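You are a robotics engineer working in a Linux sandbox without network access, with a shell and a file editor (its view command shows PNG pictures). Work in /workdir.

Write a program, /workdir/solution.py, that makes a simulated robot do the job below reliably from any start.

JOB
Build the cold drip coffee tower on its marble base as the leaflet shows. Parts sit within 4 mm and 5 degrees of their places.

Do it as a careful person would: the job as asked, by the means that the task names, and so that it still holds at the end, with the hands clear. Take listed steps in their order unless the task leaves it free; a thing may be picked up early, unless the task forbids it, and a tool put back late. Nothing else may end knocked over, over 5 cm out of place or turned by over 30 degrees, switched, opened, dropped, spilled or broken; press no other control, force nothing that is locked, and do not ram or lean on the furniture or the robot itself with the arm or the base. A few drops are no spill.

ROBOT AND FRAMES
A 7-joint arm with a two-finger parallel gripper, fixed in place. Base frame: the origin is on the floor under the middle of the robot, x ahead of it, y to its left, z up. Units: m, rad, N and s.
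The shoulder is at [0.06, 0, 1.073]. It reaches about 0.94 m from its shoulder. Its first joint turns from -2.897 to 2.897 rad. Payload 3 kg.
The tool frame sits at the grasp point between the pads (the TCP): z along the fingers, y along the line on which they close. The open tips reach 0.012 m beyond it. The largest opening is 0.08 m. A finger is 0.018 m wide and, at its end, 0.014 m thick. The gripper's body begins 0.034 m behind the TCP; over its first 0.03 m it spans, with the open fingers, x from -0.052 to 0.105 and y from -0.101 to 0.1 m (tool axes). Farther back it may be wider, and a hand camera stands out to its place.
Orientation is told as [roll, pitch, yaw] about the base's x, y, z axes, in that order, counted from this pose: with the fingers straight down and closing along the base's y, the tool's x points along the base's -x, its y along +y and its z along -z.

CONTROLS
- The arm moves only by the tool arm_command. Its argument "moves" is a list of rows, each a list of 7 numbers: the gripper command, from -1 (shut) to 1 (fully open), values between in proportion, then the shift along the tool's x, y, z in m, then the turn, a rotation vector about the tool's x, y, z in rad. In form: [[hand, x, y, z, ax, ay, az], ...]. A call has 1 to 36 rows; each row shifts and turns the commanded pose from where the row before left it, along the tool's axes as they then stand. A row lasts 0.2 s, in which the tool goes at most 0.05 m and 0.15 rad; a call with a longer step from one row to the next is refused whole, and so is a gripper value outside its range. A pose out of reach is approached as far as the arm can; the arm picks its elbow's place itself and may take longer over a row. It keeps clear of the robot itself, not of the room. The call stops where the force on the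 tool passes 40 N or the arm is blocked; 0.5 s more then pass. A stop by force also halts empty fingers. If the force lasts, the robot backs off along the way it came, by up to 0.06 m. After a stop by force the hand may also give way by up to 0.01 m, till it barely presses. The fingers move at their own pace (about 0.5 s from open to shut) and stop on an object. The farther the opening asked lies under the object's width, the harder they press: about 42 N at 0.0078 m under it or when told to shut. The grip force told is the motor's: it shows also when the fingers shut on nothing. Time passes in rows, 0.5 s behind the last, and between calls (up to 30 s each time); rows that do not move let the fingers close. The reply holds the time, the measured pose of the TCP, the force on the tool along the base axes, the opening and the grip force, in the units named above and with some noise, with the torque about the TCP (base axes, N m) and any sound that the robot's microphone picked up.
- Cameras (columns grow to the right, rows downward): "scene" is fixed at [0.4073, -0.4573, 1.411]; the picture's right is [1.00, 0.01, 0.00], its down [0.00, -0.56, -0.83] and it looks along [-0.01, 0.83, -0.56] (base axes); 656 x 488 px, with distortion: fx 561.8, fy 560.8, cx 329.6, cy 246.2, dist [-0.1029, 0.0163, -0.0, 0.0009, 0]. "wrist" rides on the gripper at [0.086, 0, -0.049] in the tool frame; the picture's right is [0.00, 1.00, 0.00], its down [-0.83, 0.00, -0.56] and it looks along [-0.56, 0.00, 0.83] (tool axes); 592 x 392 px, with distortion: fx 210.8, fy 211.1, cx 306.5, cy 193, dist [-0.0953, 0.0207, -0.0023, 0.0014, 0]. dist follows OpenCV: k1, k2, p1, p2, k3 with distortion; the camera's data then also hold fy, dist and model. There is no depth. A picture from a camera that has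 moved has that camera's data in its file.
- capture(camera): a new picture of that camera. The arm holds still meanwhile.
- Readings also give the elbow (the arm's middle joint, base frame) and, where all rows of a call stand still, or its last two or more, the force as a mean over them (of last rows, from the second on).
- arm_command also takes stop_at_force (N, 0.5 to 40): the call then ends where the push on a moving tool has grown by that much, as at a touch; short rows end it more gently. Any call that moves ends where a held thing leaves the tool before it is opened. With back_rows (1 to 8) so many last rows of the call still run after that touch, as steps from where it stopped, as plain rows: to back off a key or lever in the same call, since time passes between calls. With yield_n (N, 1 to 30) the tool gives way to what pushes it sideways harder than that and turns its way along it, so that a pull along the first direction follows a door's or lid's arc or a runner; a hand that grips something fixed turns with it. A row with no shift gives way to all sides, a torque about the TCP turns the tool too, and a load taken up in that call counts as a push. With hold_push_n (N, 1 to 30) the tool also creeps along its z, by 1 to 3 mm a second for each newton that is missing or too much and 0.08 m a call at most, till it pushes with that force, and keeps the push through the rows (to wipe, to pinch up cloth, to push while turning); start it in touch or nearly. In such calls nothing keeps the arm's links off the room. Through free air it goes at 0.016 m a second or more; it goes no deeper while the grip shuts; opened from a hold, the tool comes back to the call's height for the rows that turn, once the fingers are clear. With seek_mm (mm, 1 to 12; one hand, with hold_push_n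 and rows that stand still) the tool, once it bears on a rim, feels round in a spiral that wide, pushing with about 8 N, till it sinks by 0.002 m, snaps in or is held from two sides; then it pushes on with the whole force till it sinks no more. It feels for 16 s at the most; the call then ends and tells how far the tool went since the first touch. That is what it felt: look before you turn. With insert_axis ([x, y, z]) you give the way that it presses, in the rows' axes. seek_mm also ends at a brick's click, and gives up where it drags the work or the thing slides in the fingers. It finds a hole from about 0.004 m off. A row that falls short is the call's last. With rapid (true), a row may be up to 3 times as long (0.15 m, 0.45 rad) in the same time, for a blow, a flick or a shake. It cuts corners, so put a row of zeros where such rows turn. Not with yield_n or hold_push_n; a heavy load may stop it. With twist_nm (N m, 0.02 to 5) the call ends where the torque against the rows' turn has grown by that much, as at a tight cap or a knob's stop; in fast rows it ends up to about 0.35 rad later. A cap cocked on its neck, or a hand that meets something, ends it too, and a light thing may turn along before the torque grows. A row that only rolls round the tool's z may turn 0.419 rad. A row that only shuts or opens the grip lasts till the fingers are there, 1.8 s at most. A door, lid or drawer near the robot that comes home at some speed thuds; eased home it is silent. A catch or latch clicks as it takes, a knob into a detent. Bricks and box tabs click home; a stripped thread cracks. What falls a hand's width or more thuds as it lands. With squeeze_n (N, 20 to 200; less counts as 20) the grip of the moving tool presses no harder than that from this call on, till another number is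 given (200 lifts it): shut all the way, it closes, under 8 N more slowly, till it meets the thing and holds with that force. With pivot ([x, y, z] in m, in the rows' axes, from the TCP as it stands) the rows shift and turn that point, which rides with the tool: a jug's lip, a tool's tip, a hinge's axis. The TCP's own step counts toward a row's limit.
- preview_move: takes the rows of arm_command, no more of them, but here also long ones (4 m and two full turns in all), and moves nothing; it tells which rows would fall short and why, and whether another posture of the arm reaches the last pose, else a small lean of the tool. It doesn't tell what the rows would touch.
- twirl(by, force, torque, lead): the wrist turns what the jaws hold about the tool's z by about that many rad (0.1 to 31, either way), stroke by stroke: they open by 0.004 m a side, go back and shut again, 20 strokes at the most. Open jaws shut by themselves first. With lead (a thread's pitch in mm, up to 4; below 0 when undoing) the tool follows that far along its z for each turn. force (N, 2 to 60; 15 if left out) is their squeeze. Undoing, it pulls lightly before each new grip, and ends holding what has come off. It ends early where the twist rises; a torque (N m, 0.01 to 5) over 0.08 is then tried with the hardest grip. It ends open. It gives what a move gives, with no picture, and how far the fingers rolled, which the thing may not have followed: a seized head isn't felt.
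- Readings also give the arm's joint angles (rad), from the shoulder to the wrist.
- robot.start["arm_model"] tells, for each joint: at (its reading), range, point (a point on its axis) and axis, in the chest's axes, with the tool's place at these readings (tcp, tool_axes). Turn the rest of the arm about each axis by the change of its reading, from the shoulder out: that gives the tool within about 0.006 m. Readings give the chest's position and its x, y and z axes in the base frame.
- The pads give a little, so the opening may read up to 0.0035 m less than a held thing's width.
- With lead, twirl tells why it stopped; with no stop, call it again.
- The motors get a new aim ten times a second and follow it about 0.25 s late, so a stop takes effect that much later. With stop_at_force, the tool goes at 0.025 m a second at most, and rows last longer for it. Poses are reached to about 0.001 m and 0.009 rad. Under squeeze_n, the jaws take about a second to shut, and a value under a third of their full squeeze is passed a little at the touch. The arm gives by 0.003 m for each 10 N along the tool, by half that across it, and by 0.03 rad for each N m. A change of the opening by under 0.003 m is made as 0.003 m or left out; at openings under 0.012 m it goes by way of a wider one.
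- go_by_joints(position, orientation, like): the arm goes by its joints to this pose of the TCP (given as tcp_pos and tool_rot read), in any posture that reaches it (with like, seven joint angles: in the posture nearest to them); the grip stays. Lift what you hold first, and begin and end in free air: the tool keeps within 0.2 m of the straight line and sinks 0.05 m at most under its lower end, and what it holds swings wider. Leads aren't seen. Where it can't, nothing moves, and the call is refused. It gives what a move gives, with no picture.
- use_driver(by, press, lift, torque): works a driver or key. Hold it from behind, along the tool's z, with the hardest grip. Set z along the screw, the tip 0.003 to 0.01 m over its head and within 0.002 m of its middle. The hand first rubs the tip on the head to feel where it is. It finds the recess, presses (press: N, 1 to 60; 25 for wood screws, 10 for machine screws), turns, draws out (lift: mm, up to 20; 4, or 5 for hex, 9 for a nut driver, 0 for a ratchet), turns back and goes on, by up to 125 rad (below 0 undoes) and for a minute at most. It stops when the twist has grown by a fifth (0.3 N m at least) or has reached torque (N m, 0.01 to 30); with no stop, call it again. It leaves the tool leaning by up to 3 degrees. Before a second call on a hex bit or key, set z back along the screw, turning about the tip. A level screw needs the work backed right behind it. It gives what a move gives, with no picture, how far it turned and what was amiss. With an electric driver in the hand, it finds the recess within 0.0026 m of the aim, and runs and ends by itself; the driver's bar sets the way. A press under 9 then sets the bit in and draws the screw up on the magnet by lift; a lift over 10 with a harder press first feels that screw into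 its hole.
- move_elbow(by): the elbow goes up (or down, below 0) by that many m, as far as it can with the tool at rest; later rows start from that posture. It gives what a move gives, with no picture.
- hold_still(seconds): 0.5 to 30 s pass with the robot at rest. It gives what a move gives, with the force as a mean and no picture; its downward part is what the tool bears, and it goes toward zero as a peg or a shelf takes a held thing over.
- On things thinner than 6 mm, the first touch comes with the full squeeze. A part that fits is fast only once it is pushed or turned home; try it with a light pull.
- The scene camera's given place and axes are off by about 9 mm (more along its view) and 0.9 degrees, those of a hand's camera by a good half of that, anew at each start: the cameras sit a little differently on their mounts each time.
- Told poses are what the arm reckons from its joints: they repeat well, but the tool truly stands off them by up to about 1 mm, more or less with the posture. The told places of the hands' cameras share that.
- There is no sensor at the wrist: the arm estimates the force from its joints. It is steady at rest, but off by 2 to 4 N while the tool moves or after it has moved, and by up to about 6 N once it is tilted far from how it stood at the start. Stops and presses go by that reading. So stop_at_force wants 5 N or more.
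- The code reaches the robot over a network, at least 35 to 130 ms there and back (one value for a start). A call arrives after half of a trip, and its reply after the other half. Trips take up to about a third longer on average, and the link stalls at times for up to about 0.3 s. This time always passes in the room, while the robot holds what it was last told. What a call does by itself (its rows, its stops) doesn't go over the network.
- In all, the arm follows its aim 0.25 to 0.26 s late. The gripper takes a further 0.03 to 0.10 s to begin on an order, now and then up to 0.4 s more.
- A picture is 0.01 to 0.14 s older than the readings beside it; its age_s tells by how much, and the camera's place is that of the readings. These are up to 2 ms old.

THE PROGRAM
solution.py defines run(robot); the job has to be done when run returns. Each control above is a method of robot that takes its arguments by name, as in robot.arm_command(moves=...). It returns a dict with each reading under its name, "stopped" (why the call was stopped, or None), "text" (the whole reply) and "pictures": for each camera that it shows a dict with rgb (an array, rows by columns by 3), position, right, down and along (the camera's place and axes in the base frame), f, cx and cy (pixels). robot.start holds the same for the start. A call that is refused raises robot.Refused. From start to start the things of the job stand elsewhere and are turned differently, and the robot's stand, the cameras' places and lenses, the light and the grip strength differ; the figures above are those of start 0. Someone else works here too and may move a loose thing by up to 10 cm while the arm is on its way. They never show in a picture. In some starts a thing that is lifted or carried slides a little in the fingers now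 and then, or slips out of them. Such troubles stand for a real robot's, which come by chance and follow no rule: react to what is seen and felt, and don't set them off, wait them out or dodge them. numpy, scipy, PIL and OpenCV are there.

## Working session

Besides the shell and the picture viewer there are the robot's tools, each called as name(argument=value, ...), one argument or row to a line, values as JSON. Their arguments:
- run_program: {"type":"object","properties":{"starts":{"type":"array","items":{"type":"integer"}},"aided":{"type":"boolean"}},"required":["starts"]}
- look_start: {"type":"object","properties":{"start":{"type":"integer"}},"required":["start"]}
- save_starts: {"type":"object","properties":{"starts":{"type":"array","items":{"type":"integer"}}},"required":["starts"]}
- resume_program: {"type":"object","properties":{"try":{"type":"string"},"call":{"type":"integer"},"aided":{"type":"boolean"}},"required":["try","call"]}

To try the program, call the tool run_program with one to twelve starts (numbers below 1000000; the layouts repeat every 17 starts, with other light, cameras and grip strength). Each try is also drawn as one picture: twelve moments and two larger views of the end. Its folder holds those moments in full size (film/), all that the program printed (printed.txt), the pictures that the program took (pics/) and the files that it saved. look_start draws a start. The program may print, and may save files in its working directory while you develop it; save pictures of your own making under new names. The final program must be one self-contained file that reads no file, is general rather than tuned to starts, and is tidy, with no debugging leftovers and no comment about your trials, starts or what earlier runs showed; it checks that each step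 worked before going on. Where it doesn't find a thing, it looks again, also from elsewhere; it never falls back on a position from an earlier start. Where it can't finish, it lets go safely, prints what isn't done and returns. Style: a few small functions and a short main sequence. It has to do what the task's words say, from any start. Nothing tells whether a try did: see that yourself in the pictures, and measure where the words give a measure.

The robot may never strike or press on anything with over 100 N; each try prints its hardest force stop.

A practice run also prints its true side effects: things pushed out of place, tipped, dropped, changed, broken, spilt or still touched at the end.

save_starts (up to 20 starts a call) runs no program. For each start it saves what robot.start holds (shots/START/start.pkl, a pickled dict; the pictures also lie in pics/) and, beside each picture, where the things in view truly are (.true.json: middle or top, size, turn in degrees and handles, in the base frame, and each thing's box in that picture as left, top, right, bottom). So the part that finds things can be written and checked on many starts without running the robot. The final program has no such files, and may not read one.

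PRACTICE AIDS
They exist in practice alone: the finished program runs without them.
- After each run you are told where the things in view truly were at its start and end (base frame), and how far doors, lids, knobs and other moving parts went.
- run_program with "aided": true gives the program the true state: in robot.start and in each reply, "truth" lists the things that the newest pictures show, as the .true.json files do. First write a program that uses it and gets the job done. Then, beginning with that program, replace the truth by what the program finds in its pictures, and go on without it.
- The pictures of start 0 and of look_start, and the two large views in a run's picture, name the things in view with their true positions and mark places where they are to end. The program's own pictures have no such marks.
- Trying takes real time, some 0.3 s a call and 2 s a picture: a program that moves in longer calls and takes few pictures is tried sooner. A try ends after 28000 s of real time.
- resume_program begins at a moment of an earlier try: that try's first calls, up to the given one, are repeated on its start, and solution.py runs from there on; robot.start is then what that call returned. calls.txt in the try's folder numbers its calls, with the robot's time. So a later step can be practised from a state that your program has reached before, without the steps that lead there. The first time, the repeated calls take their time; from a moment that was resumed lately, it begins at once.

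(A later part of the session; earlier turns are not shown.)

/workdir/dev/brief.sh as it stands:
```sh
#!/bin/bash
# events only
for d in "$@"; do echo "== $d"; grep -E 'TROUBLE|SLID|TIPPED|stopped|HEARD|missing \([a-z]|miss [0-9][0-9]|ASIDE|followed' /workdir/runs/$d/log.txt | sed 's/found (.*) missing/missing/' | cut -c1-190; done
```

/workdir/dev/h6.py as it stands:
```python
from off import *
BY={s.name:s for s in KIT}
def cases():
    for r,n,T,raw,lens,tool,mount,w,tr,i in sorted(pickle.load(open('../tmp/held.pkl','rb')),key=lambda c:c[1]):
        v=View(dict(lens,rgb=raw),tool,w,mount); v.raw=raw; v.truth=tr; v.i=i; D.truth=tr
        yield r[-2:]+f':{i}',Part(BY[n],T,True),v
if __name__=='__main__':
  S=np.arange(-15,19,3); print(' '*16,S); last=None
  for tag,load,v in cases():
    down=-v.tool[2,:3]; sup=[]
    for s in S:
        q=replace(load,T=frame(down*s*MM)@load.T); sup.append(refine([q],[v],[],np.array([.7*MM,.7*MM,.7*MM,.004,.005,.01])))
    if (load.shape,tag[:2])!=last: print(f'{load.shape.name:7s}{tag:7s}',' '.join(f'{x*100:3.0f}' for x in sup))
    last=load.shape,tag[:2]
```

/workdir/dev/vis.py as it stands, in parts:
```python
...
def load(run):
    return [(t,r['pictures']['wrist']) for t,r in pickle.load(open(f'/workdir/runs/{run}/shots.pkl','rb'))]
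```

run_program(
  starts=[106,107,108,109,110,111,112,113,114,115,116,117],
  aided=true,
)

```text
start 106: the program ran to its end; ended at 913 s after 700 calls; force stops 0; side effects: none; picture: runs/023_start106/film.png
truly, at the start (base frame, m): marble tower base middle [0.441, 0.116, 0.758], turned 72.0 degrees; walnut post middle [0.666, -0.118, 0.81], turned -92.0 degrees; walnut post middle [0.664, -0.168, 0.81], turned -92.0 degrees; walnut post middle [0.662, -0.218, 0.81], turned -92.0 degrees; walnut post middle [0.66, -0.268, 0.81], turned -92.0 degrees; walnut ring shelf middle [0.513, -0.244, 0.746], turned -85.0 degrees; brass finial middle [0.639, 0.108, 0.766], turned -173.0 degrees; walnut ring shelf middle [0.397, -0.137, 0.746], turned -91.0 degrees; brass finial middle [0.699, 0.101, 0.766], turned -49.0 degrees; small glass carafe middle [0.616, 0.286, 0.781], turned -111.0 degrees; glass grounds cup middle [0.609, 0.004, 0.776], turned -26.0 degrees; steel filter disc middle [0.603, 0.179, 0.768], turned -148.0 degrees; white drip dish middle [0.449, 0.366, 0.749], turned -109.0 degrees; glass water bowl middle [0.598, 0.404, 0.782], turned -85.0 degrees; red valve needle middle [0.607, -0.241, 0.775], turned -92.0 degrees; walnut tower lid middle [0.461, 0.491, 0.756], turned -66.0 degrees
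truly, at the end (base frame, m): marble tower base middle [0.441, 0.116, 0.758], turned 72.0 degrees; walnut post middle [0.416, 0.035, 0.934], turned -74.0 degrees; walnut post middle [0.467, 0.197, 0.934], turned -105.0 degrees; walnut post middle [0.416, 0.035, 0.812], turned -168.0 degrees; walnut post middle [0.467, 0.196, 0.812], turned -18.0 degrees; walnut ring shelf middle [0.441, 0.116, 1.008], turned -108.0 degrees; brass finial middle [0.468, 0.197, 1.014], turned -158.0 degrees; walnut ring shelf middle [0.441, 0.116, 0.886], turned -108.0 degrees; brass finial middle [0.416, 0.034, 1.014], turned -49.0 degrees; small glass carafe middle [0.441, 0.116, 0.811], turned -125.0 degrees; glass grounds cup middle [0.441, 0.116, 0.894], turned -9.0 degrees; steel filter disc middle [0.441, 0.117, 0.89], turned -147.0 degrees; white drip dish middle [0.441, 0.116, 0.932], turned -137.0 degrees; glass water bowl middle [0.442, 0.116, 1.034], turned -100.0 degrees; red valve needle middle [0.442, 0.115, 1.031], turned -46.0 degrees; walnut tower lid middle [0.442, 0.116, 1.086], turned -95.0 degrees

start 107: the program ran to its end; ended at 980 s after 735 calls; force stops 0; side effects: none; picture: runs/023_start107/film.png
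truly, at the start (base frame, m): marble tower base middle [0.608, 0.167, 0.758], turned -93.0 degrees; walnut post middle [0.707, -0.005, 0.81], turned -90.0 degrees; walnut post middle [0.707, -0.055, 0.81], turned -90.0 degrees; walnut post middle [0.707, -0.105, 0.81], turned -90.0 degrees; walnut post middle [0.707, -0.155, 0.81], turned -90.0 degrees; walnut ring shelf middle [0.56, -0.12, 0.746], turned -87.0 degrees; brass finial middle [0.452, 0.111, 0.766], turned -63.0 degrees; walnut ring shelf middle [0.443, -0.046, 0.746], turned -90.0 degrees; brass finial middle [0.779, 0.195, 0.766], turned -32.0 degrees; small glass carafe middle [0.587, 0.344, 0.781], turned -97.0 degrees; glass grounds cup middle [0.451, 0.387, 0.776], turned 18.0 degrees; steel filter disc middle [0.466, 0.178, 0.768], turned -169.0 degrees; white drip dish middle [0.472, 0.264, 0.749], turned 133.0 degrees; glass water bowl middle [0.598, 0.538, 0.782], turned -86.0 degrees; red valve needle middle [0.653, -0.13, 0.775], turned -90.0 degrees; walnut tower lid middle [0.45, 0.541, 0.756], turned -86.0 degrees
truly, at the end (base frame, m): marble tower base middle [0.608, 0.167, 0.758], turned -93.0 degrees; walnut post middle [0.612, 0.252, 0.934], turned 167.0 degrees; walnut post middle [0.604, 0.082, 0.934], turned -76.0 degrees; walnut post middle [0.604, 0.082, 0.812], turned -91.0 degrees; walnut post middle [0.612, 0.252, 0.812], turned -148.0 degrees; walnut ring shelf middle [0.608, 0.167, 1.008], turned -93.0 degrees; brass finial middle [0.612, 0.252, 1.014], turned -63.0 degrees; walnut ring shelf middle [0.608, 0.167, 0.886], turned -93.0 degrees; brass finial middle [0.603, 0.081, 1.014], turned 104.0 degrees; small glass carafe middle [0.608, 0.167, 0.811], turned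 -113.0 degrees; glass grounds cup middle [0.608, 0.167, 0.894], turned -10.0 degrees; steel filter disc middle [0.608, 0.167, 0.89], turned -169.0 degrees; white drip dish middle [0.608, 0.166, 0.932], turned 119.0 degrees; glass water bowl middle [0.608, 0.166, 1.034], turned -118.0 degrees; walnut tower lid middle [0.608, 0.166, 1.086], turned -117.0 degrees

start 108: the program ran to its end; ended at 949 s after 681 calls; force stops 0; side effects: none; picture: runs/023_start108/film.png
truly, at the start (base frame, m): marble tower base middle [0.643, 0.193, 0.758], turned 89.0 degrees; walnut post middle [0.756, -0.037, 0.81], turned -87.0 degrees; walnut post middle [0.759, -0.087, 0.81], turned -87.0 degrees; walnut post middle [0.761, -0.137, 0.81], turned -87.0 degrees; walnut post middle [0.764, -0.187, 0.81], turned -87.0 degrees; walnut ring shelf middle [0.613, -0.126, 0.746], turned -92.0 degrees; brass finial middle [0.485, -0.187, 0.766], turned -105.0 degrees; walnut ring shelf middle [0.513, -0.03, 0.746], turned -92.0 degrees; brass finial middle [0.473, 0.11, 0.766], turned 65.0 degrees; small glass carafe middle [0.698, 0.401, 0.781], turned -96.0 degrees; glass grounds cup middle [0.528, 0.425, 0.776], turned 128.0 degrees; steel filter disc middle [0.5, 0.283, 0.768], turned 19.0 degrees; white drip dish middle [0.499, 0.53, 0.749], turned -148.0 degrees; glass water bowl middle [0.735, 0.521, 0.782], turned -90.0 degrees; red valve needle middle [0.709, -0.165, 0.775], turned -87.0 degrees; walnut tower lid middle [0.609, 0.586, 0.756], turned 174.0 degrees
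truly, at the end (base frame, m): marble tower base middle [0.643, 0.193, 0.758], turned 89.0 degrees; walnut post middle [0.644, 0.278, 0.812], turned 17.0 degrees; walnut post middle [0.642, 0.108, 0.812], turned -12.0 degrees; walnut post middle [0.645, 0.278, 0.934], turned 3.0 degrees; walnut post middle [0.642, 0.108, 0.934], turned -56.0 degrees; walnut ring shelf middle [0.643, 0.193, 1.008], turned -91.0 degrees; brass finial middle [0.642, 0.108, 1.014], turned -76.0 degrees; walnut ring shelf middle [0.643, 0.193, 0.886], turned -91.0 degrees; brass finial middle [0.644, 0.278, 1.014], turned 80.0 degrees; small glass carafe middle [0.643, 0.193, 0.811], turned -111.0 degrees; glass grounds cup middle [0.642, 0.192, 0.894], turned 99.0 degrees; steel filter disc middle [0.643, 0.191, 0.89], turned 4.0 degrees; white drip dish middle [0.643, 0.191, 0.932], turned -176.0 degrees; glass water bowl middle [0.642, 0.193, 1.034], turned -166.0 degrees; red valve needle middle [0.642, 0.193, 1.031], turned -54.0 degrees; walnut tower lid middle [0.643, 0.193, 1.086], turned 143.0 degrees

start 109: the program ran to its end; ended at 957 s after 718 calls; force stops 0; side effects: none; picture: runs/023_start109/film.png
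truly, at the start (base frame, m): marble tower base middle [0.247, 0.559, 0.758], turned -43.0 degrees; walnut post middle [0.484, 0.456, 0.81], turned -47.0 degrees; walnut post middle [0.518, 0.42, 0.81], turned -47.0 degrees; walnut post middle [0.553, 0.383, 0.81], turned -47.0 degrees; walnut post middle [0.587, 0.347, 0.81], turned -47.0 degrees; walnut ring shelf middle [0.481, 0.248, 0.746], turned -50.0 degrees; brass finial middle [0.343, 0.597, 0.766], turned -47.0 degrees; walnut ring shelf middle [0.306, 0.268, 0.746], turned -40.0 degrees; brass finial middle [0.311, 0.403, 0.766], turned 166.0 degrees; small glass carafe middle [0.146, 0.696, 0.781], turned -135.0 degrees; glass grounds cup middle [-0.076, 0.701, 0.776], turned 2.0 degrees; steel filter disc middle [0.006, 0.651, 0.768], turned 74.0 degrees; white drip dish middle [0.07, 0.554, 0.749], turned -140.0 degrees; glass water bowl middle [0.024, 0.828, 0.782], turned 152.0 degrees; red valve needle middle [0.53, 0.328, 0.775], turned -47.0 degrees; walnut tower lid middle [0.135, 0.407, 0.756], turned 171.0 degrees
truly, at the end (base frame, m): marble tower base middle [0.247, 0.559, 0.758], turned -43.0 degrees; walnut post middle [0.31, 0.501, 0.934], turned -31.0 degrees; walnut post middle [0.185, 0.617, 0.934], turned -45.0 degrees; walnut post middle [0.31, 0.501, 0.812], turned -46.0 degrees; walnut post middle [0.185, 0.616, 0.812], turned -109.0 degrees; walnut ring shelf middle [0.247, 0.559, 1.008], turned -43.0 degrees; brass finial middle [0.185, 0.617, 1.014], turned -29.0 degrees; walnut ring shelf middle [0.247, 0.559, 0.886], turned -43.0 degrees; brass finial middle [0.31, 0.501, 1.014], turned 167.0 degrees; small glass carafe middle [0.247, 0.559, 0.811], turned -150.0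 degrees; glass grounds cup middle [0.248, 0.559, 0.894], turned -29.0 degrees; steel filter disc middle [0.248, 0.559, 0.89], turned 59.0 degrees; white drip dish middle [0.248, 0.559, 0.932], turned -155.0 degrees; glass water bowl middle [0.247, 0.559, 1.034], turned 90.0 degrees; red valve needle middle [0.248, 0.56, 1.031], turned -16.0 degrees; walnut tower lid middle [0.248, 0.559, 1.086], turned 157.0 degrees

start 110: the program ran to its end; ended at 909 s after 704 calls; force stops 0; side effects: none; picture: runs/023_start110/film.png
truly, at the start (base frame, m): marble tower base middle [0.369, 0.577, 0.758], turned 45.0 degrees; walnut post middle [0.609, 0.461, 0.81], turned -45.0 degrees; walnut post middle [0.645, 0.426, 0.81], turned -45.0 degrees; walnut post middle [0.68, 0.39, 0.81], turned -45.0 degrees; walnut post middle [0.716, 0.355, 0.81], turned -45.0 degrees; walnut ring shelf middle [0.603, 0.19, 0.746], turned 156.0 degrees; brass finial middle [0.494, 0.456, 0.766], turned -57.0 degrees; walnut ring shelf middle [0.411, 0.337, 0.746], turned 105.0 degrees; brass finial middle [0.789, 0.284, 0.766], turned 151.0 degrees; small glass carafe middle [0.316, 0.708, 0.781], turned -44.0 degrees; glass grounds cup middle [0.227, 0.642, 0.776], turned -43.0 degrees; steel filter disc middle [0.245, 0.447, 0.768], turned 103.0 degrees; white drip dish middle [0.142, 0.566, 0.749], turned 137.0 degrees; glass water bowl middle [0.14, 0.725, 0.782], turned -49.0 degrees; red valve needle middle [0.66, 0.335, 0.775], turned -45.0 degrees; walnut tower lid middle [0.068, 0.635, 0.756], turned -47.0 degrees
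truly, at the end (base frame, m): marble tower base middle [0.369, 0.577, 0.758], turned 45.0 degrees; walnut post middle [0.31, 0.518, 0.934], turned -15.0 degrees; walnut post middle [0.309, 0.517, 0.812], turned -46.0 degrees; walnut ring shelf middle [0.37, 0.578, 1.008], turned -135.0 degrees; brass finial middle [0.43, 0.637, 1.014], turned -44.0 degrees; walnut ring shelf middle [0.369, 0.577, 0.886], turned 45.0 degrees; brass finial middle [0.31, 0.518, 1.014], turned -162.0 degrees; small glass carafe middle [0.369, 0.577, 0.811], turned -43.0 degrees; glass grounds cup middle [0.369, 0.576, 0.894], turned -75.0 degrees; steel filter disc middle [0.368, 0.576, 0.89], turned 103.0 degrees; white drip dish middle [0.369, 0.577, 0.932], turned 109.0 degrees; glass water bowl middle [0.37, 0.578, 1.034], turned -66.0 degrees; walnut tower lid middle [0.37, 0.579, 1.086], turned -64.0 degrees

start 111: the program ran to its end; ended at 956 s after 715 calls; force stops 0; side effects: none; picture: runs/023_start111/film.png
truly, at the start (base frame, m): marble tower base middle [0.391, 0.524, 0.758], turned 123.0 degrees; walnut post middle [0.587, 0.424, 0.81], turned -48.0 degrees; walnut post middle [0.621, 0.387, 0.81], turned -48.0 degrees; walnut post middle [0.655, 0.35, 0.81], turned -48.0 degrees; walnut post middle [0.688, 0.313, 0.81], turned -48.0 degrees; walnut ring shelf middle [0.572, 0.216, 0.746], turned -46.0 degrees; brass finial middle [0.472, 0.384, 0.766], turned -116.0 degrees; walnut ring shelf middle [0.413, 0.232, 0.746], turned -50.0 degrees; brass finial middle [0.341, 0.354, 0.766], turned -26.0 degrees; small glass carafe middle [0.284, 0.681, 0.781], turned -56.0 degrees; glass grounds cup middle [0.254, 0.376, 0.776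], turned 15.0 degrees; steel filter disc middle [0.006, 0.583, 0.768], turned -25.0 degrees; white drip dish middle [0.183, 0.46, 0.749], turned -81.0 degrees; glass water bowl middle [0.188, 0.75, 0.782], turned 135.0 degrees; red valve needle middle [0.632, 0.295, 0.775], turned -48.0 degrees; walnut tower lid middle [0.15, 0.601, 0.756], turned 161.0 degrees
truly, at the end (base frame, m): marble tower base middle [0.391, 0.524, 0.758], turned 123.0 degrees; walnut post middle [0.438, 0.453, 0.934], turned -34.0 degrees; walnut post middle [0.345, 0.596, 0.934], turned -61.0 degrees; walnut post middle [0.438, 0.453, 0.812], turned -63.0 degrees; walnut post middle [0.345, 0.596, 0.812], turned -61.0 degrees; walnut ring shelf middle [0.391, 0.524, 1.008], turned -57.0 degrees; brass finial middle [0.438, 0.453, 1.014], turned -131.0 degrees; walnut ring shelf middle [0.391, 0.524, 0.886], turned -57.0 degrees; brass finial middle [0.345, 0.596, 1.014], turned -11.0 degrees; small glass carafe middle [0.391, 0.525, 0.811], turned -87.0 degrees; glass grounds cup middle [0.391, 0.523, 0.894], turned 15.0 degrees; steel filter disc middle [0.391, 0.524, 0.89], turned -54.0 degrees; white drip dish middle [0.39, 0.523, 0.932], turned -96.0 degrees; glass water bowl middle [0.392, 0.524, 1.034], turned 116.0 degrees; red valve needle middle [0.393, 0.524, 1.031], turned -18.0 degrees; walnut tower lid middle [0.392, 0.524, 1.086], turned 131.0 degrees

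start 112: the program ran to its end; ended at 980 s after 747 calls; force stops 0; side effects: none; picture: runs/023_start112/film.png
truly, at the start (base frame, m): marble tower base middle [0.36, 0.349, 0.758], turned -155.0 degrees; walnut post middle [0.609, 0.32, 0.81], turned -45.0 degrees; walnut post middle [0.645, 0.284, 0.81], turned -45.0 degrees; walnut post middle [0.68, 0.249, 0.81], turned -45.0 degrees; walnut post middle [0.716, 0.214, 0.81], turned -45.0 degrees; walnut ring shelf middle [0.618, 0.109, 0.746], turned -41.0 degrees; brass finial middle [0.494, 0.439, 0.766], turned 21.0 degrees; walnut ring shelf middle [0.459, 0.088, 0.746], turned 142.0 degrees; brass finial middle [0.742, 0.157, 0.766], turned -124.0 degrees; small glass carafe middle [0.192, 0.693, 0.781], turned 59.0 degrees; glass grounds cup middle [0.27, 0.473, 0.776], turned -54.0 degrees; steel filter disc middle [0.113, 0.44, 0.768], turned -34.0 degrees; white drip dish middle [0.054, 0.638, 0.749], turned -178.0 degrees; glass water bowl middle [0.33, 0.559, 0.782], turned -136.0 degrees; red valve needle middle [0.66, 0.193, 0.775], turned -45.0 degrees; walnut tower lid middle [0.135, 0.568, 0.756], turned -43.0 degrees
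truly, at the end (base frame, m): marble tower base middle [0.36, 0.349, 0.758], turned -155.0 degrees; walnut post middle [0.437, 0.386, 0.812], turned 46.0 degrees; walnut post middle [0.284, 0.313, 0.812], turned 61.0 degrees; walnut post middle [0.284, 0.313, 0.934], turned -14.0 degrees; walnut post middle [0.437, 0.386, 0.934], turned -118.0 degrees; walnut ring shelf middle [0.361, 0.349, 1.008], turned 25.0 degrees; brass finial middle [0.284, 0.313, 1.014], turned 84.0 degrees; walnut ring shelf middle [0.36, 0.349, 0.886], turned -154.0 degrees; brass finial middle [0.437, 0.386, 1.014], turned -94.0 degrees; small glass carafe middle [0.36, 0.349, 0.811], turned 32.0 degrees; glass grounds cup middle [0.361, 0.348, 0.894], turned -70.0 degrees; steel filter disc middle [0.361, 0.349, 0.89], turned -64.0 degrees; white drip dish middle [0.361, 0.349, 0.932], turned 136.0 degrees; glass water bowl middle [0.361, 0.35, 1.034], turned -147.0 degrees; red valve needle middle [0.361, 0.35, 1.031], turned -17.0 degrees; walnut tower lid middle [0.361, 0.349, 1.086], turned -73.0 degrees

start 113: the program ran to its end; ended at 1504 s after 1186 calls; force stops 0; side effects: none; picture: runs/023_start113/film.png
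truly, at the start (base frame, m): marble tower base middle [0.275, 0.503, 0.758], turned -71.0 degrees; walnut post middle [0.502, 0.439, 0.81], turned -45.0 degrees; walnut post middle [0.537, 0.404, 0.81], turned -45.0 degrees; walnut post middle [0.572, 0.368, 0.81], turned -45.0 degrees; walnut post middle [0.608, 0.333, 0.81], turned -45.0 degrees; walnut ring shelf middle [0.512, 0.218, 0.746], turned -42.0 degrees; brass finial middle [0.352, 0.355, 0.766], turned 123.0 degrees; walnut ring shelf middle [0.347, 0.224, 0.746], turned -46.0 degrees; brass finial middle [0.648, 0.281, 0.766], turned -7.0 degrees; small glass carafe middle [0.074, 0.609, 0.781], turned 35.0 degrees; glass grounds cup middle [-0.016, 0.562, 0.776], turned 136.0 degrees; steel filter disc middle [0.155, 0.373, 0.768], turned 36.0 degrees; white drip dish middle [0.091, 0.452, 0.749], turned 70.0 degrees; glass water bowl middle [0.053, 0.818, 0.782], turned -152.0 degrees; red valve needle middle [0.552, 0.313, 0.775], turned -45.0 degrees; walnut tower lid middle [-0.004, 0.701, 0.756], turned 49.0 degrees
truly, at the end (base frame, m): marble tower base middle [0.275, 0.503, 0.758], turned -71.0 degrees; walnut post middle [0.302, 0.423, 0.934], turned -30.0 degrees; walnut post middle [0.248, 0.584, 0.934], turned -57.0 degrees; walnut post middle [0.302, 0.422, 0.812], turned -104.0 degrees; walnut post middle [0.248, 0.584, 0.812], turned -61.0 degrees; walnut ring shelf middle [0.273, 0.503, 1.008], turned 107.0 degrees; brass finial middle [0.248, 0.584, 1.014], turned 95.0 degrees; walnut ring shelf middle [0.275, 0.504, 0.886], turned 109.0 degrees; brass finial middle [0.647, 0.28, 0.766], turned -6.0 degrees; small glass carafe middle [0.275, 0.503, 0.811], turned 19.0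 degrees; glass grounds cup middle [0.275, 0.504, 0.894], turned 106.0 degrees; steel filter disc middle [0.274, 0.503, 0.89], turned 20.0 degrees; white drip dish middle [0.275, 0.504, 0.932], turned 55.0 degrees; glass water bowl middle [0.053, 0.818, 0.782], turned -152.0 degrees; red valve needle middle [0.552, 0.313, 0.775], turned -45.0 degrees; walnut tower lid middle [-0.004, 0.701, 0.756], turned 49.0 degrees
Not done, because the arm did not get where it was sent: finial, finial, bowl, needle, lid

start 114: the program ran to its end; ended at 903 s after 692 calls; force stops 0; side effects: none; picture: runs/023_start114/film.png
truly, at the start (base frame, m): marble tower base middle [0.629, 0.035, 0.758], turned -87.0 degrees; walnut post middle [0.756, -0.165, 0.81], turned -89.0 degrees; walnut post middle [0.757, -0.215, 0.81], turned -89.0 degrees; walnut post middle [0.759, -0.265, 0.81], turned -89.0 degrees; walnut post middle [0.76, -0.315, 0.81], turned -89.0 degrees; walnut ring shelf middle [0.596, -0.265, 0.746], turned -87.0 degrees; brass finial middle [0.698, -0.375, 0.766], turned -11.0 degrees; walnut ring shelf middle [0.451, -0.208, 0.746], turned -95.0 degrees; brass finial middle [0.703, -0.216, 0.768], turned -89.0 degrees; small glass carafe middle [0.671, 0.233, 0.781], turned 139.0 degrees; glass grounds cup middle [0.497, 0.223, 0.776], turned 111.0 degrees; steel filter disc middle [0.508, -0.016, 0.768], turned 65.0 degrees; white drip dish middle [0.495, 0.389, 0.749], turned 5.0 degrees; glass water bowl middle [0.717, 0.377, 0.782], turned -92.0 degrees; red valve needle middle [0.705, -0.291, 0.775], turned -89.0 degrees; walnut tower lid middle [0.6, 0.36, 0.756], turned -90.0 degrees
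truly, at the end (base frame, m): marble tower base middle [0.629, 0.035, 0.758], turned -87.0 degrees; walnut post middle [0.625, 0.12, 0.812], turned -13.0 degrees; walnut post middle [0.632, -0.05, 0.812], turned -44.0 degrees; walnut post middle [0.625, 0.12, 0.934], turned -44.0 degrees; walnut post middle [0.632, -0.05, 0.934], turned -75.0 degrees; walnut ring shelf middle [0.629, 0.035, 1.008], turned -88.0 degrees; brass finial middle [0.626, 0.12, 1.014], turned 36.0 degrees; walnut ring shelf middle [0.629, 0.036, 0.886], turned -88.0 degrees; brass finial middle [0.633, -0.05, 1.014], turned -43.0 degrees; small glass carafe middle [0.629, 0.035, 0.811], turned 124.0 degrees; glass grounds cup middle [0.629, 0.035, 0.894], turned 81.0 degrees; steel filter disc middle [0.629, 0.036, 0.89], turned 66.0 degrees; white drip dish middle [0.629, 0.035, 0.932], turned -26.0 degrees; glass water bowl middle [0.629, 0.035, 1.034], turned -124.0 degrees; walnut tower lid middle [0.629, 0.035, 1.086], turned -120.0 degrees

start 115: the program ran to its end; ended at 912 s after 683 calls; force stops 0; side effects: none; picture: runs/023_start115/film.png
truly, at the start (base frame, m): marble tower base middle [0.494, 0.506, 0.758], turned 44.0 degrees; walnut post middle [0.68, 0.461, 0.81], turned -45.0 degrees; walnut post middle [0.716, 0.426, 0.81], turned -45.0 degrees; walnut post middle [0.751, 0.39, 0.81], turned -45.0 degrees; walnut post middle [0.786, 0.355, 0.81], turned -45.0 degrees; walnut ring shelf middle [0.643, 0.288, 0.746], turned -47.0 degrees; brass finial middle [0.372, 0.413, 0.766], turned -4.0 degrees; walnut ring shelf middle [0.536, 0.241, 0.746], turned 136.0 degrees; brass finial middle [0.829, 0.312, 0.766], turned 79.0 degrees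; small glass carafe middle [0.421, 0.636, 0.781], turned -116.0 degrees; glass grounds cup middle [0.254, 0.553, 0.776], turned -47.0 degrees; steel filter disc middle [0.28, 0.452, 0.768], turned -156.0 degrees; white drip dish middle [0.137, 0.602, 0.749], turned -48.0 degrees; glass water bowl middle [0.233, 0.809, 0.782], turned 135.0 degrees; red valve needle middle [0.73, 0.335, 0.775], turned -45.0 degrees; walnut tower lid middle [0.101, 0.76, 0.756], turned 35.0 degrees
truly, at the end (base frame, m): marble tower base middle [0.494, 0.506, 0.758], turned 44.0 degrees; walnut post middle [0.555, 0.565, 0.812], turned 44.0 degrees; walnut post middle [0.433, 0.447, 0.934], turned -31.0 degrees; walnut post middle [0.433, 0.447, 0.812], turned -60.0 degrees; walnut ring shelf middle [0.494, 0.506, 1.008], turned 44.0 degrees; brass finial middle [0.433, 0.446, 1.014], turned 56.0 degrees; walnut ring shelf middle [0.493, 0.506, 0.886], turned -136.0 degrees; brass finial middle [0.555, 0.566, 1.014], turned 108.0 degrees; small glass carafe middle [0.494, 0.506, 0.811], turned -131.0 degrees; glass grounds cup middle [0.494, 0.506, 0.894], turned -76.0 degrees; steel filter disc middle [0.493, 0.506, 0.89], turned -172.0 degrees; white drip dish middle [0.494, 0.506, 0.932], turned -78.0 degrees; glass water bowl middle [0.495, 0.506, 1.034], turned 154.0 degrees; walnut tower lid middle [0.495, 0.507, 1.086], turned 5.0 degrees

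start 116: the program ran to its end; ended at 899 s after 702 calls; force stops 0; side effects: none; picture: runs/023_start116/film.png
truly, at the start (base frame, m): marble tower base middle [0.38, 0.575, 0.758], turned 134.0 degrees; walnut post middle [0.562, 0.45, 0.81], turned -47.0 degrees; walnut post middle [0.596, 0.414, 0.81], turned -47.0 degrees; walnut post middle [0.631, 0.377, 0.81], turned -47.0 degrees; walnut post middle [0.665, 0.341, 0.81], turned -47.0 degrees; walnut ring shelf middle [0.505, 0.202, 0.746], turned 45.0 degrees; brass finial middle [0.262, 0.528, 0.766], turned 26.0 degrees; walnut ring shelf middle [0.313, 0.289, 0.746], turned 138.0 degrees; brass finial middle [0.306, 0.491, 0.766], turned -148.0 degrees; small glass carafe middle [0.133, 0.635, 0.781], turned 153.0 degrees; glass grounds cup middle [0.361, 0.413, 0.776], turned 168.0 degrees; steel filter disc middle [0.128, 0.492, 0.768], turned -24.0 degrees; white drip dish middle [0.019, 0.592, 0.749], turned -81.0 degrees; glass water bowl middle [0.151, 0.81, 0.782], turned -40.0 degrees; red valve needle middle [0.609, 0.322, 0.775], turned -47.0 degrees; walnut tower lid middle [-0.011, 0.732, 0.756], turned 128.0 degrees
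truly, at the end (base frame, m): marble tower base middle [0.38, 0.575, 0.758], turned 134.0 degrees; walnut post middle [0.439, 0.513, 0.934], turned -32.0 degrees; walnut post middle [0.321, 0.636, 0.934], turned -61.0 degrees; walnut post middle [0.439, 0.513, 0.812], turned -48.0 degrees; walnut post middle [0.321, 0.636, 0.812], turned -61.0 degrees; walnut ring shelf middle [0.38, 0.574, 0.886], turned 134.0 degrees; brass finial middle [0.321, 0.636, 1.014], turned 86.0 degrees; walnut ring shelf middle [0.38, 0.574, 1.008], turned 134.0 degrees; brass finial middle [0.439, 0.513, 1.014], turned -161.0 degrees; small glass carafe middle [0.38, 0.574, 0.811], turned 139.0 degrees; glass grounds cup middle [0.38, 0.573, 0.894], turned 165.0 degrees; steel filter disc middle [0.38, 0.573, 0.89], turned -62.0 degrees; white drip dish middle [0.38, 0.574, 0.932], turned -112.0 degrees; glass water bowl middle [0.38, 0.574, 1.034], turned -85.0 degrees; red valve needle middle [0.38, 0.574, 1.031], turned -17.0 degrees; walnut tower lid middle [0.38, 0.574, 1.086], turned 98.0 degrees

start 117: the program ran to its end; ended at 941 s after 722 calls; force stops 0; side effects: none; picture: runs/023_start117/film.png
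truly, at the start (base frame, m): marble tower base middle [0.276, 0.561, 0.758], turned 35.0 degrees; walnut post middle [0.557, 0.436, 0.81], turned -43.0 degrees; walnut post middle [0.594, 0.403, 0.81], turned -43.0 degrees; walnut post middle [0.631, 0.369, 0.81], turned -43.0 degrees; walnut post middle [0.668, 0.335, 0.81], turned -43.0 degrees; walnut ring shelf middle [0.516, 0.276, 0.746], turned -42.0 degrees; brass finial middle [0.472, 0.545, 0.766], turned 22.0 degrees; walnut ring shelf middle [0.345, 0.28, 0.746], turned 140.0 degrees; brass finial middle [0.455, 0.463, 0.766], turned -125.0 degrees; small glass carafe middle [0.207, 0.716, 0.781], turned -46.0 degrees; glass grounds cup middle [0.134, 0.632, 0.776], turned 140.0 degrees; steel filter disc middle [0.078, 0.554, 0.768], turned 172.0 degrees; white drip dish middle [0.014, 0.616, 0.749], turned -137.0 degrees; glass water bowl middle [0.149, 0.812, 0.782], turned -44.0 degrees; red valve needle middle [0.613, 0.312, 0.775], turned -43.0 degrees; walnut tower lid middle [-0.012, 0.759, 0.756], turned 126.0 degrees
truly, at the end (base frame, m): marble tower base middle [0.276, 0.561, 0.758], turned 35.0 degrees; walnut post middle [0.346, 0.61, 0.812], turned 49.0 degrees; walnut post middle [0.206, 0.513, 0.812], turned 2.0 degrees; walnut post middle [0.346, 0.61, 0.934], turned 17.0 degrees; walnut post middle [0.206, 0.513, 0.934], turned 1.0 degrees; walnut ring shelf middle [0.277, 0.561, 1.008], turned 35.0 degrees; brass finial middle [0.206, 0.513, 1.014], turned 52.0 degrees; walnut ring shelf middle [0.276, 0.562, 0.886], turned -146.0 degrees; brass finial middle [0.346, 0.61, 1.014], turned -111.0 degrees; small glass carafe middle [0.276, 0.561, 0.811], turned -1.0 degrees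; glass grounds cup middle [0.277, 0.561, 0.894], turned 111.0 degrees; steel filter disc middle [0.277, 0.561, 0.89], turned 143.0 degrees; white drip dish middle [0.278, 0.562, 0.932], turned -168.0 degrees; glass water bowl middle [0.277, 0.561, 1.034], turned -74.0 degrees; red valve needle middle [0.277, 0.56, 1.031], turned 2.0 degrees; walnut tower lid middle [0.277, 0.56, 1.086], turned 96.0 degrees
```

```bash
cd /workdir; dev/brief.sh $(cd runs; ls -d 023_*) | cut -c1-150
```

```text
== 023_start106
206  held 0.524 <1.2 0.3 -2.8 y-0.6> d[1.45 0.76 0.85] tilt 0.5 SLID 1.5 0.41 
== 023_start107
64 STEP 0 finial ASIDE 5.16 [-1.83 -0.00]
== 023_start108
== 023_start109
64 STEP 0 finial ASIDE 15.9 [-0.02 -0.00]
247  held 0.548 <-0.4 0.8 -0.6 y-0.6> d[1.63 0.17 0.23] tilt 0.3  TIPPED 0.70
617  held 0.17 <-0.2 -0.0 -0.5> d[2.49 0.12 0.25] tilt 0.4  TIPPED 0.34
== 023_start110
== 023_start111
213  held 0.378 <-0.3 0.7 -0.4 y0.0> d[2.51 -0.21 0.22] tilt 0.1  TIPPED 0.65
508  held 0.558 <-0.5 -0.3 -0.9 T1> d[-1.52 0.19 2.21] tilt 0.3 SLID 3.0 0.49 
606  held 0.185 <-0.6 -0.5 -0.5> d[2.21 -0.04 0.34] tilt 0.3  TIPPED 0.43
== 023_start112
65 STEP 0 finial ASIDE 19.4 [-0.00 -0.00]
== 023_start113
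207  held 0.443 <-0.4 0.3 0.6 y-0.7 T2> d[1.09 -0.38 0.50] tilt 1.3  TIPPED 0.70
602 TROUBLE the finial does not go in
791 TROUBLE the finial is not seen in its place
809 missing (finial)
846 missing (finial)
883 missing (finial)
907 miss 18.9 0.00458 [0.62 1.25 1.07 -0.06 0.30] [0.62 1.25 1.09 -0.05 0.30]
907 TROUBLE the arm did not get where it was sent
941 missing (finial)
978 missing (finial)
1015 missing (finial)
1039 miss 18.3 0.00264 [0.62 1.26 1.07 -0.06 -0.45] [0.62 1.25 1.09 -0.06 -0.45]
1039 TROUBLE the arm did not get where it was sent
1074 missing (finial)
1111 missing (finial)
1148 missing (finial)
1170 miss 20.5 0.0097 [0.62 1.25 1.07 -0.06 0.00] [0.62 1.25 1.09 -0.06 0.01]
1170 TROUBLE the arm did not get where it was sent
== 023_start114
== 023_start115
64 tower followed <-0.5 -0.1 -0.1 y0.4>
579  held 0.21 <0.2 0.1 0.3> d[3.06 0.10 0.28] tilt 0.8  TIPPED 0.38
== 023_start116
65 tower followed <-0.1 -0.5 0.4 y-0.3>
== 023_start117
71 TROUBLE the carafe is not where it was
231  held 0.472 <-0.5 0.5 -0.4 y-0.2> d[1.90 -0.12 0.71] tilt 0.2  TIPPED 0.68
```

```bash
cd /workdir; awk '$1>=425 && $1<=560' runs/023_start113/log.txt | grep -vE '^[0-9]+ +(\.|rooms|spot)' | cut -c1-130 | head -70
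```

```text
426  held 0.566 <-0.6 0.5 0.8> d[0.46 0.05 -0.22] tilt 0.1  
426  tower 0.487 <-0.2 -0.3 0.1 y0.0>
426  under shelf <-0.0 0.4 0.1 y-0.3> d[0.04 0.20 -0.00] tilt 0.0
426  under post <-0.2 0.4 0.1> d[-0.18 -0.04 0.00] tilt 0.0
440  down 0.819 <-1.3 0.5 -33.0> [1.20 -1.30 2.20]
445  placed 0.492 <-0.2 0.7 0.2> d[-0.12 0.17 0.00] tilt 0.0
445 STEP 10 shelf 22.1 [-0.42 -0.00]
449  seen 0.783 <-0.1 0.0 0.2 y-0.2>
451  seen 0.68 <-0.1 0.1 0.3 y-0.3>
459  width 0.0146 [1.30 0.20 0.50]
460  placing 40 [1.44 -0.00]
465  held 0.509 <-1.1 0.0 -0.2 y3.7> d[0.11 -0.45 0.26] tilt 0.2  
465  tower 0.456 <0.4 0.2 0.3 y0.0>
467  held 0.509 <-0.2 0.1 0.3 y3.8> d[0.07 -0.02 -0.02] tilt 0.0  
467  tower 0.404 <0.3 -0.0 0.2 y-0.0>
467  under post <-0.4 0.3 0.2> d[-0.27 -0.29 -0.00] tilt 0.0
467  under post <0.5 1.3 0.2> d[-0.01 -0.06 0.00] tilt 0.0
472  down -0.00675 <0.0 0.2 -8.8 y3.7> [1.40 -1.70 5.30]
477  placed 0.385 <-0.8 0.3 -0.0 y3.6> d[0.35 0.54 0.00] tilt 0.0
477 STEP 11 finial 23.8 [-0.01 -0.00]
482  seen 0.553 <-1.0 -0.2 1.1>
484  seen 0.434 <-1.0 -0.1 1.4>
493  width 0.0213 [1.00 -0.50 0.60]
494  placing 40 [-0.05 0.00]
498  held 0.383 <-0.6 0.1 1.0> d[-0.06 0.28 -0.02] tilt 0.1  
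498  tower 0.451 <0.1 0.2 0.2 y-0.1>
500  held 0.449 <-1.0 -0.1 0.7> d[-0.04 0.15 0.15] tilt 0.2  
500  tower 0.451 <0.1 0.2 0.4 y-0.2>
500  under shelf <-0.7 0.7 0.4 y3.6> d[0.12 0.10 0.00] tilt 0.0
500  under post <-0.5 0.6 0.4> d[-0.06 -0.02 0.00] tilt 0.0
503  down 26.8 <-0.6 0.8 -6.9> [2.30 -0.50 2.90]
506  held 0.453 <-0.3 -0.3 0.8> d[-0.06 -0.04 0.07] tilt 0.0  
506  tower 0.466 <0.2 0.1 0.3 y-0.2>
506  under shelf <-0.5 0.6 0.3 y3.5> d[0.06 0.06 0.00] tilt 0.0
506  under post <-0.4 0.5 0.3> d[-0.09 -0.05 -0.00] tilt 0.0
514  down 26.7 <-0.4 -0.9 -6.9> [1.70 -0.70 4.30]
517  held 0.471 <-0.5 -0.0 1.4> d[-0.10 -0.03 0.12] tilt 0.1  
517  tower 0.463 <0.0 0.0 0.3 y-0.2>
517  under shelf <-0.6 0.6 0.3 y3.4> d[0.08 0.06 0.00] tilt 0.0
517  under post <-0.6 0.4 0.3> d[-0.03 -0.02 -0.00] tilt 0.0
525  down 26.6 <0.4 1.2 -7.1> [0.80 0.30 3.30]
528  held 0.475 <-1.0 0.5 1.3> d[-0.14 0.04 0.07] tilt 0.1  
528  tower 0.488 <-0.0 0.1 0.5 y-0.3>
528  under shelf <-0.6 0.7 0.5 y3.3> d[0.05 0.03 0.00] tilt 0.0
528  under post <-0.5 0.4 0.5> d[-0.03 -0.05 -0.00] tilt 0.0
531  down 26.2 <-2.2 1.0 -7.3> [1.40 -0.40 3.10]
534  held 0.493 <-0.6 0.2 0.8> d[-0.12 0.01 0.12] tilt 0.0  
534  tower 0.47 <0.1 0.0 0.4 y-0.3>
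534  under shelf <-0.5 0.6 0.4 y3.3> d[0.04 0.02 0.00] tilt 0.0
534  under post <-0.5 0.3 0.4> d[-0.04 0.00 -0.00] tilt 0.0
539  down 26.2 <-1.5 -0.5 -8.4> [2.40 -1.80 3.90]
542  held 0.48 <-0.3 0.2 0.9> d[-0.11 -0.04 0.08] tilt 0.0  
542  tower 0.488 <-0.0 0.1 0.3 y-0.3>
542  under shelf <-0.5 0.7 0.3 y3.2> d[0.03 0.03 0.00] tilt 0.0
542  under post <-0.5 0.4 0.3> d[0.01 0.02 -0.00] tilt 0.0
548  down 26.2 <0.8 0.0 -8.5> [1.60 -0.40 3.50]
551  held 0.467 <0.0 0.4 0.1> d[-0.02 0.04 0.03] tilt 0.0  
551  tower 0.483 <-0.0 -0.1 0.2 y-0.3>
551  under shelf <-0.6 0.6 0.2 y3.2> d[0.01 0.02 0.00] tilt 0.0
551  under post <-0.6 0.2 0.2> d[0.05 -0.04 -0.00] tilt 0.0
556  down 26.4 <-0.8 2.1 -8.4> [1.70 -0.70 4.00]
559  held 0.483 <-0.3 0.5 1.2> d[-0.06 -0.04 0.08] tilt 0.0  
559  tower 0.484 <-0.0 0.0 0.4 y-0.3>
559  under shelf <-0.5 0.7 0.4 y3.2> d[0.02 0.01 0.00] tilt 0.0
559  under post <-0.6 0.4 0.4> d[-0.02 0.05 -0.00] tilt 0.0
```

```bash
cd /workdir; cat dev/off.py; cat dev/h7.py; python3 - <<'E'
import pickle
c=pickle.load(open('runs/023_start113/calls.pkl','rb'))
for i in range(449,478):
    n,k,x=c[i]
    if n=='capture':
        print(i,[(t['centre'],t['yaw'],t['tilt']) for t in x['truth'] if 'shelf' in t['name']])
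    else: print(i,n,len(k.get('moves',[])),x.get('clock'),x.get('tcp_pos'),x.get('tool_rot'),x.get('gripper_width'),x.get('stopped'))
E
```

```text
import sys,pickle,glob,time,json
sys.path.insert(0,'/workdir/dev')
import numpy as np
from dbg import D
np.set_printoptions(precision=4,suppress=True,linewidth=200)
for f in sorted(glob.glob('/workdir/src/[a-z]_*.py')): exec(compile(open(f).read(),f,'exec'))
from data import survey_run,truth
from core import sheet
CAMERA=np.array([.086,0,-.049])
NAMES={'base':BASE,'post':POST,'shelf':SHELF,'finial':FINIAL,'carafe':CARAFE,'cup':CUP,'disc':FILTER,'dish':DISH,'bowl':BOWL,'needle':NEEDLE,'lid':LID,'block':RACK}
RM=Rotation.from_matrix(np.array([[0,1,0],[-.827,0,-.5622],[-.5622,0,.827]]).T).as_matrix()
def mkviews(shots,opening=None):
    mount=frame(CAMERA,RM); out=[]
    for t,r in shots:
        p=r['pictures']['wrist']; R=Rotation.from_matrix(np.c_[p['right'],p['down'],p['along']]).as_matrix()
        tool=frame(np.array(p['position'])+[0,0,.0017],R)@inv(frame(CAMERA,RM))
        w=r['state']['gripper_width'] if 'state' in r else (opening or 0.08)
        v=View(p,tool,w,mount); v.raw=p['rgb']; v.tag=t; out.append(v)
    return out
def tparts(things): return [Part(NAMES[t['name'].split()[-1]],upright([*t['centre'][:2],t['foot_top_z'][0]],np.radians(t['yaw']))) for t in things if t['name'].split()[-1] in NAMES]
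def true_parts(i): return tparts([t for L in truth(i%17).values() for t in L])
def overlay(part,view,scene=(),k=4,pad=15,gamma=1):
    T=part.pose(view.tool); E=part.shape.outline(into(T,view.camera[:3,3])); P=out_of(T,E[:,:3]); uv=view.project(P)
    ok=view.shows(uv)&~hidden(P,view,{part,*scene}); h,w=view.raw.shape[:2]
    lo=np.clip(uv.min(0)-pad,0,[w-20,h-20]).astype(int); hi=np.maximum((uv.max(0)+pad).astype(int),lo+20)
    im=cv2.resize(np.ascontiguousarray(view.raw[lo[1]:hi[1],lo[0]:hi[0],::-1]),None,fx=k,fy=k,interpolation=cv2.INTER_CUBIC)
    im=(255*(im/255.)**gamma).astype(np.uint8)
    for p in ((uv-lo+.5)*k-.5)[ok]: cv2.circle(im,(int(p[0]*16),int(p[1]*16)),16,(255,0,255),-1,cv2.LINE_AA,4)
    return im
def load_run(name,nmax=999):
    import os
    d=glob.glob(f'/workdir/runs/{name}')+glob.glob(f'/workdir/runs/{name}_*'); d=d[0]; C=pickle.load(open(d+'/calls.pkl','rb'))
    class R: start=C[0][2]
    job=Bench(R); arm=job.arm; job.dir=d
    def views(n=999):
        V={}
        for i,(nm,k,r) in enumerate(C[1:],1):
            if nm=='capture' and 'wrist' in r['pictures']:
                if len(V)>=n: break
                v=View(r['pictures']['wrist'],arm.pose,arm.opening,arm.mount); v.raw=r['pictures']['wrist']['rgb']; v.truth=r.get('truth',[]); v.i=i; V[i]=v
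            elif 'tcp_pos' in r: arm.read(r)
        return V
    if os.path.exists(d+'/mount.npy'): arm.mount[:]=np.load(d+'/mount.npy')
    else:
        L=list(views(15).values()); base=job.chart(L[:9]).guesses(BASE,1)[0][1]
        refine([base],L[:15],[],leeway(10,5,0,.1),[.005]*3+[.012]*3,(8,8,5,3,2,1,.7,.7)); np.save(d+'/mount.npy',arm.mount)
    return job,views(nmax),C
def near(view,shape,p=None):
    P=[q for q in tparts(view.truth) if q.shape is shape]
    return min(P,key=lambda q:norm(q.T[:3,3]+UP*shape.height/2-(view.tool[:3,3] if p is None else p)))
def episodes(name):
    """(shape, pick views, grip tool pose, held views, placed view) from the log"""
    job,V,C=load_run(name); d=job.dir; out=[]; byname={s.name:s for s in KIT}
    for l in open(d+'/log.txt'):
        w=l.split()
        if len(w)<2 or not w[0].isdigit(): continue
        i=int(w[0])
        if w[1]=='STEP': out.append(dict(shape=byname[w[3]],seen=[],held=[],placed=[],grip=None,n=int(w[2])))
        elif w[1] in('seen','held','placed') and out and i in V and V[i] not in out[-1][w[1]]: out[-1][w[1]].append(V[i])
        elif w[1]=='width' and out: job.arm.read(C[i][2]); out[-1]['grip']=job.arm.pose; out[-1]['width']=job.arm.opening
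    return job,out
def standing(e,z_fixed=True):
    p=near(e['seen'][-1],e['shape']); sc=[q for q in tparts(e['seen'][-1].truth) if apart(q.T,p.T)>.001 and q.shape in KIT]
    refine([p],e['seen'],sc,leeway(1,0 if z_fixed else 1,0,.01)); return p
from h6 import *
def foot(q,v): return (v.tool@q.T)[:3,3]*1000
t0=time.time(); seen=set(); stats={}
for tag,load,v in cases():
    if (tag[:2],load.shape,tuple(load.T[:3,3])) in seen: continue
    seen.add((tag[:2],load.shape,tuple(load.T[:3,3])))
    ref=replace(load); measure_load(ref,v); line=f'{load.shape.name:7s}{tag:7s}'+D.lines[-1][3:]; es=[]
    for s in (2,4,8,14):
        q=replace(load,T=frame(v.tool[2,:3]*s*MM)@ref.T); measure_load(q,v); e=foot(q,v)-foot(ref,v); es.append([norm(e[:2]),abs(e[2])])
    es=np.array(es); stats.setdefault(load.shape.name,[]).append(es)
    if 'SLID' in line or 'TIPP' in line or es.max()>1.3 or load.shape in(BOWL,NEEDLE): print(line,es.T.round(1).tolist(),flush=True)
for n,e in stats.items(): print(n,np.mean(e,0).T.round(1).tolist())
449 [([0.512, 0.218, 0.746], -42.0, 0), ([0.275, 0.503, 0.886], 109.0, 0)]
450 arm_command 5 577.7 [0.5107, 0.183, 0.7823] [-0.002, 0.002, -0.036] 0.032 None
451 [([0.512, 0.218, 0.746], -42.0, 0), ([0.275, 0.503, 0.886], 109.0, 0)]
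452 arm_command 2 578.8 [0.5105, 0.1835, 0.7759] [-0.002, 0.002, -0.036] 0.032 None
453 arm_command 2 579.7 [0.511, 0.1827, 0.7766] [-0.002, 0.002, -0.036] 0.032 None
454 arm_command 2 580.7 [0.5103, 0.1827, 0.7767] [-0.002, 0.002, -0.036] 0.032 None
455 arm_command 1 581.5 [0.51, 0.1826, 0.7702] [-0.002, 0.002, -0.036] 0.032 None
456 arm_command 1 582.3 [0.5099, 0.1826, 0.7648] [-0.002, 0.002, -0.036] 0.032 None
457 arm_command 1 583.0 [0.5102, 0.1825, 0.7594] [-0.002, 0.002, -0.036] 0.032 None
458 arm_command 1 583.8 [0.5102, 0.1829, 0.7535] [-0.002, 0.002, -0.036] 0.032 None
459 arm_command 3 585.6 [0.5103, 0.1829, 0.7536] [-0.002, 0.002, -0.036] 0.0146 None
460 arm_command 1 587.5 [0.5098, 0.1827, 0.7883] [-0.002, 0.002, -0.036] 0.0146 None
461 arm_command 10 590.1 [0.5092, 0.1825, 1.0606] [-0.002, 0.002, -0.036] 0.0146 None
462 go_by_joints 0 592.1 [0.4426, 0.3731, 1.0638] [-0.005, 0.002, 1.28] 0.0146 None
463 go_by_joints 0 594.1 [0.2928, 0.5339, 1.06] [0.0, 0.001, 2.592] 0.0138 None
464 arm_command 3 595.3 [0.2931, 0.5337, 1.0604] [-0.004, 0.002, 2.599] 0.0138 None
465 [([0.276, 0.504, 1.053], 105.0, 0), ([0.275, 0.503, 0.886], 109.0, 0)]
466 arm_command 4 598.5 [0.2929, 0.5338, 1.0249] [-0.004, 0.002, 2.599] 0.0138 None
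467 [([0.275, 0.504, 1.017], 105.0, 0), ([0.275, 0.503, 0.886], 109.0, 0)]
468 arm_command 2 600.6 [0.293, 0.5337, 1.0182] [-0.004, 0.002, 2.599] 0.0138 None
469 arm_command 2 601.5 [0.2932, 0.5337, 1.0188] [-0.004, 0.002, 2.599] 0.0138 None
470 arm_command 1 602.3 [0.2934, 0.534, 1.0164] [-0.004, 0.002, 2.599] 0.0138 None
471 arm_command 1 603.0 [0.293, 0.5337, 1.0157] [0.0, 0.0, 2.598] 0.0138 None
472 arm_command 1 603.8 [0.2932, 0.5339, 1.0157] [-0.002, -0.002, 2.598] 0.0138 None
473 arm_command 1 604.6 [0.2931, 0.5339, 1.0157] [-0.002, 0.0, 2.598] 0.0138 None
474 arm_command 3 605.9 [0.2931, 0.5339, 1.0157] [-0.002, 0.0, 2.598] 0.0279 None
475 arm_command 1 607.5 [0.2929, 0.5338, 1.0412] [-0.002, 0.0, 2.598] 0.0279 None
476 arm_command 3 609.2 [0.2928, 0.5334, 1.0607] [-0.002, 0.0, 2.598] 0.0279 None
477 [([0.276, 0.504, 1.008], 105.0, 0), ([0.275, 0.503, 0.886], 109.0, 0)]
```

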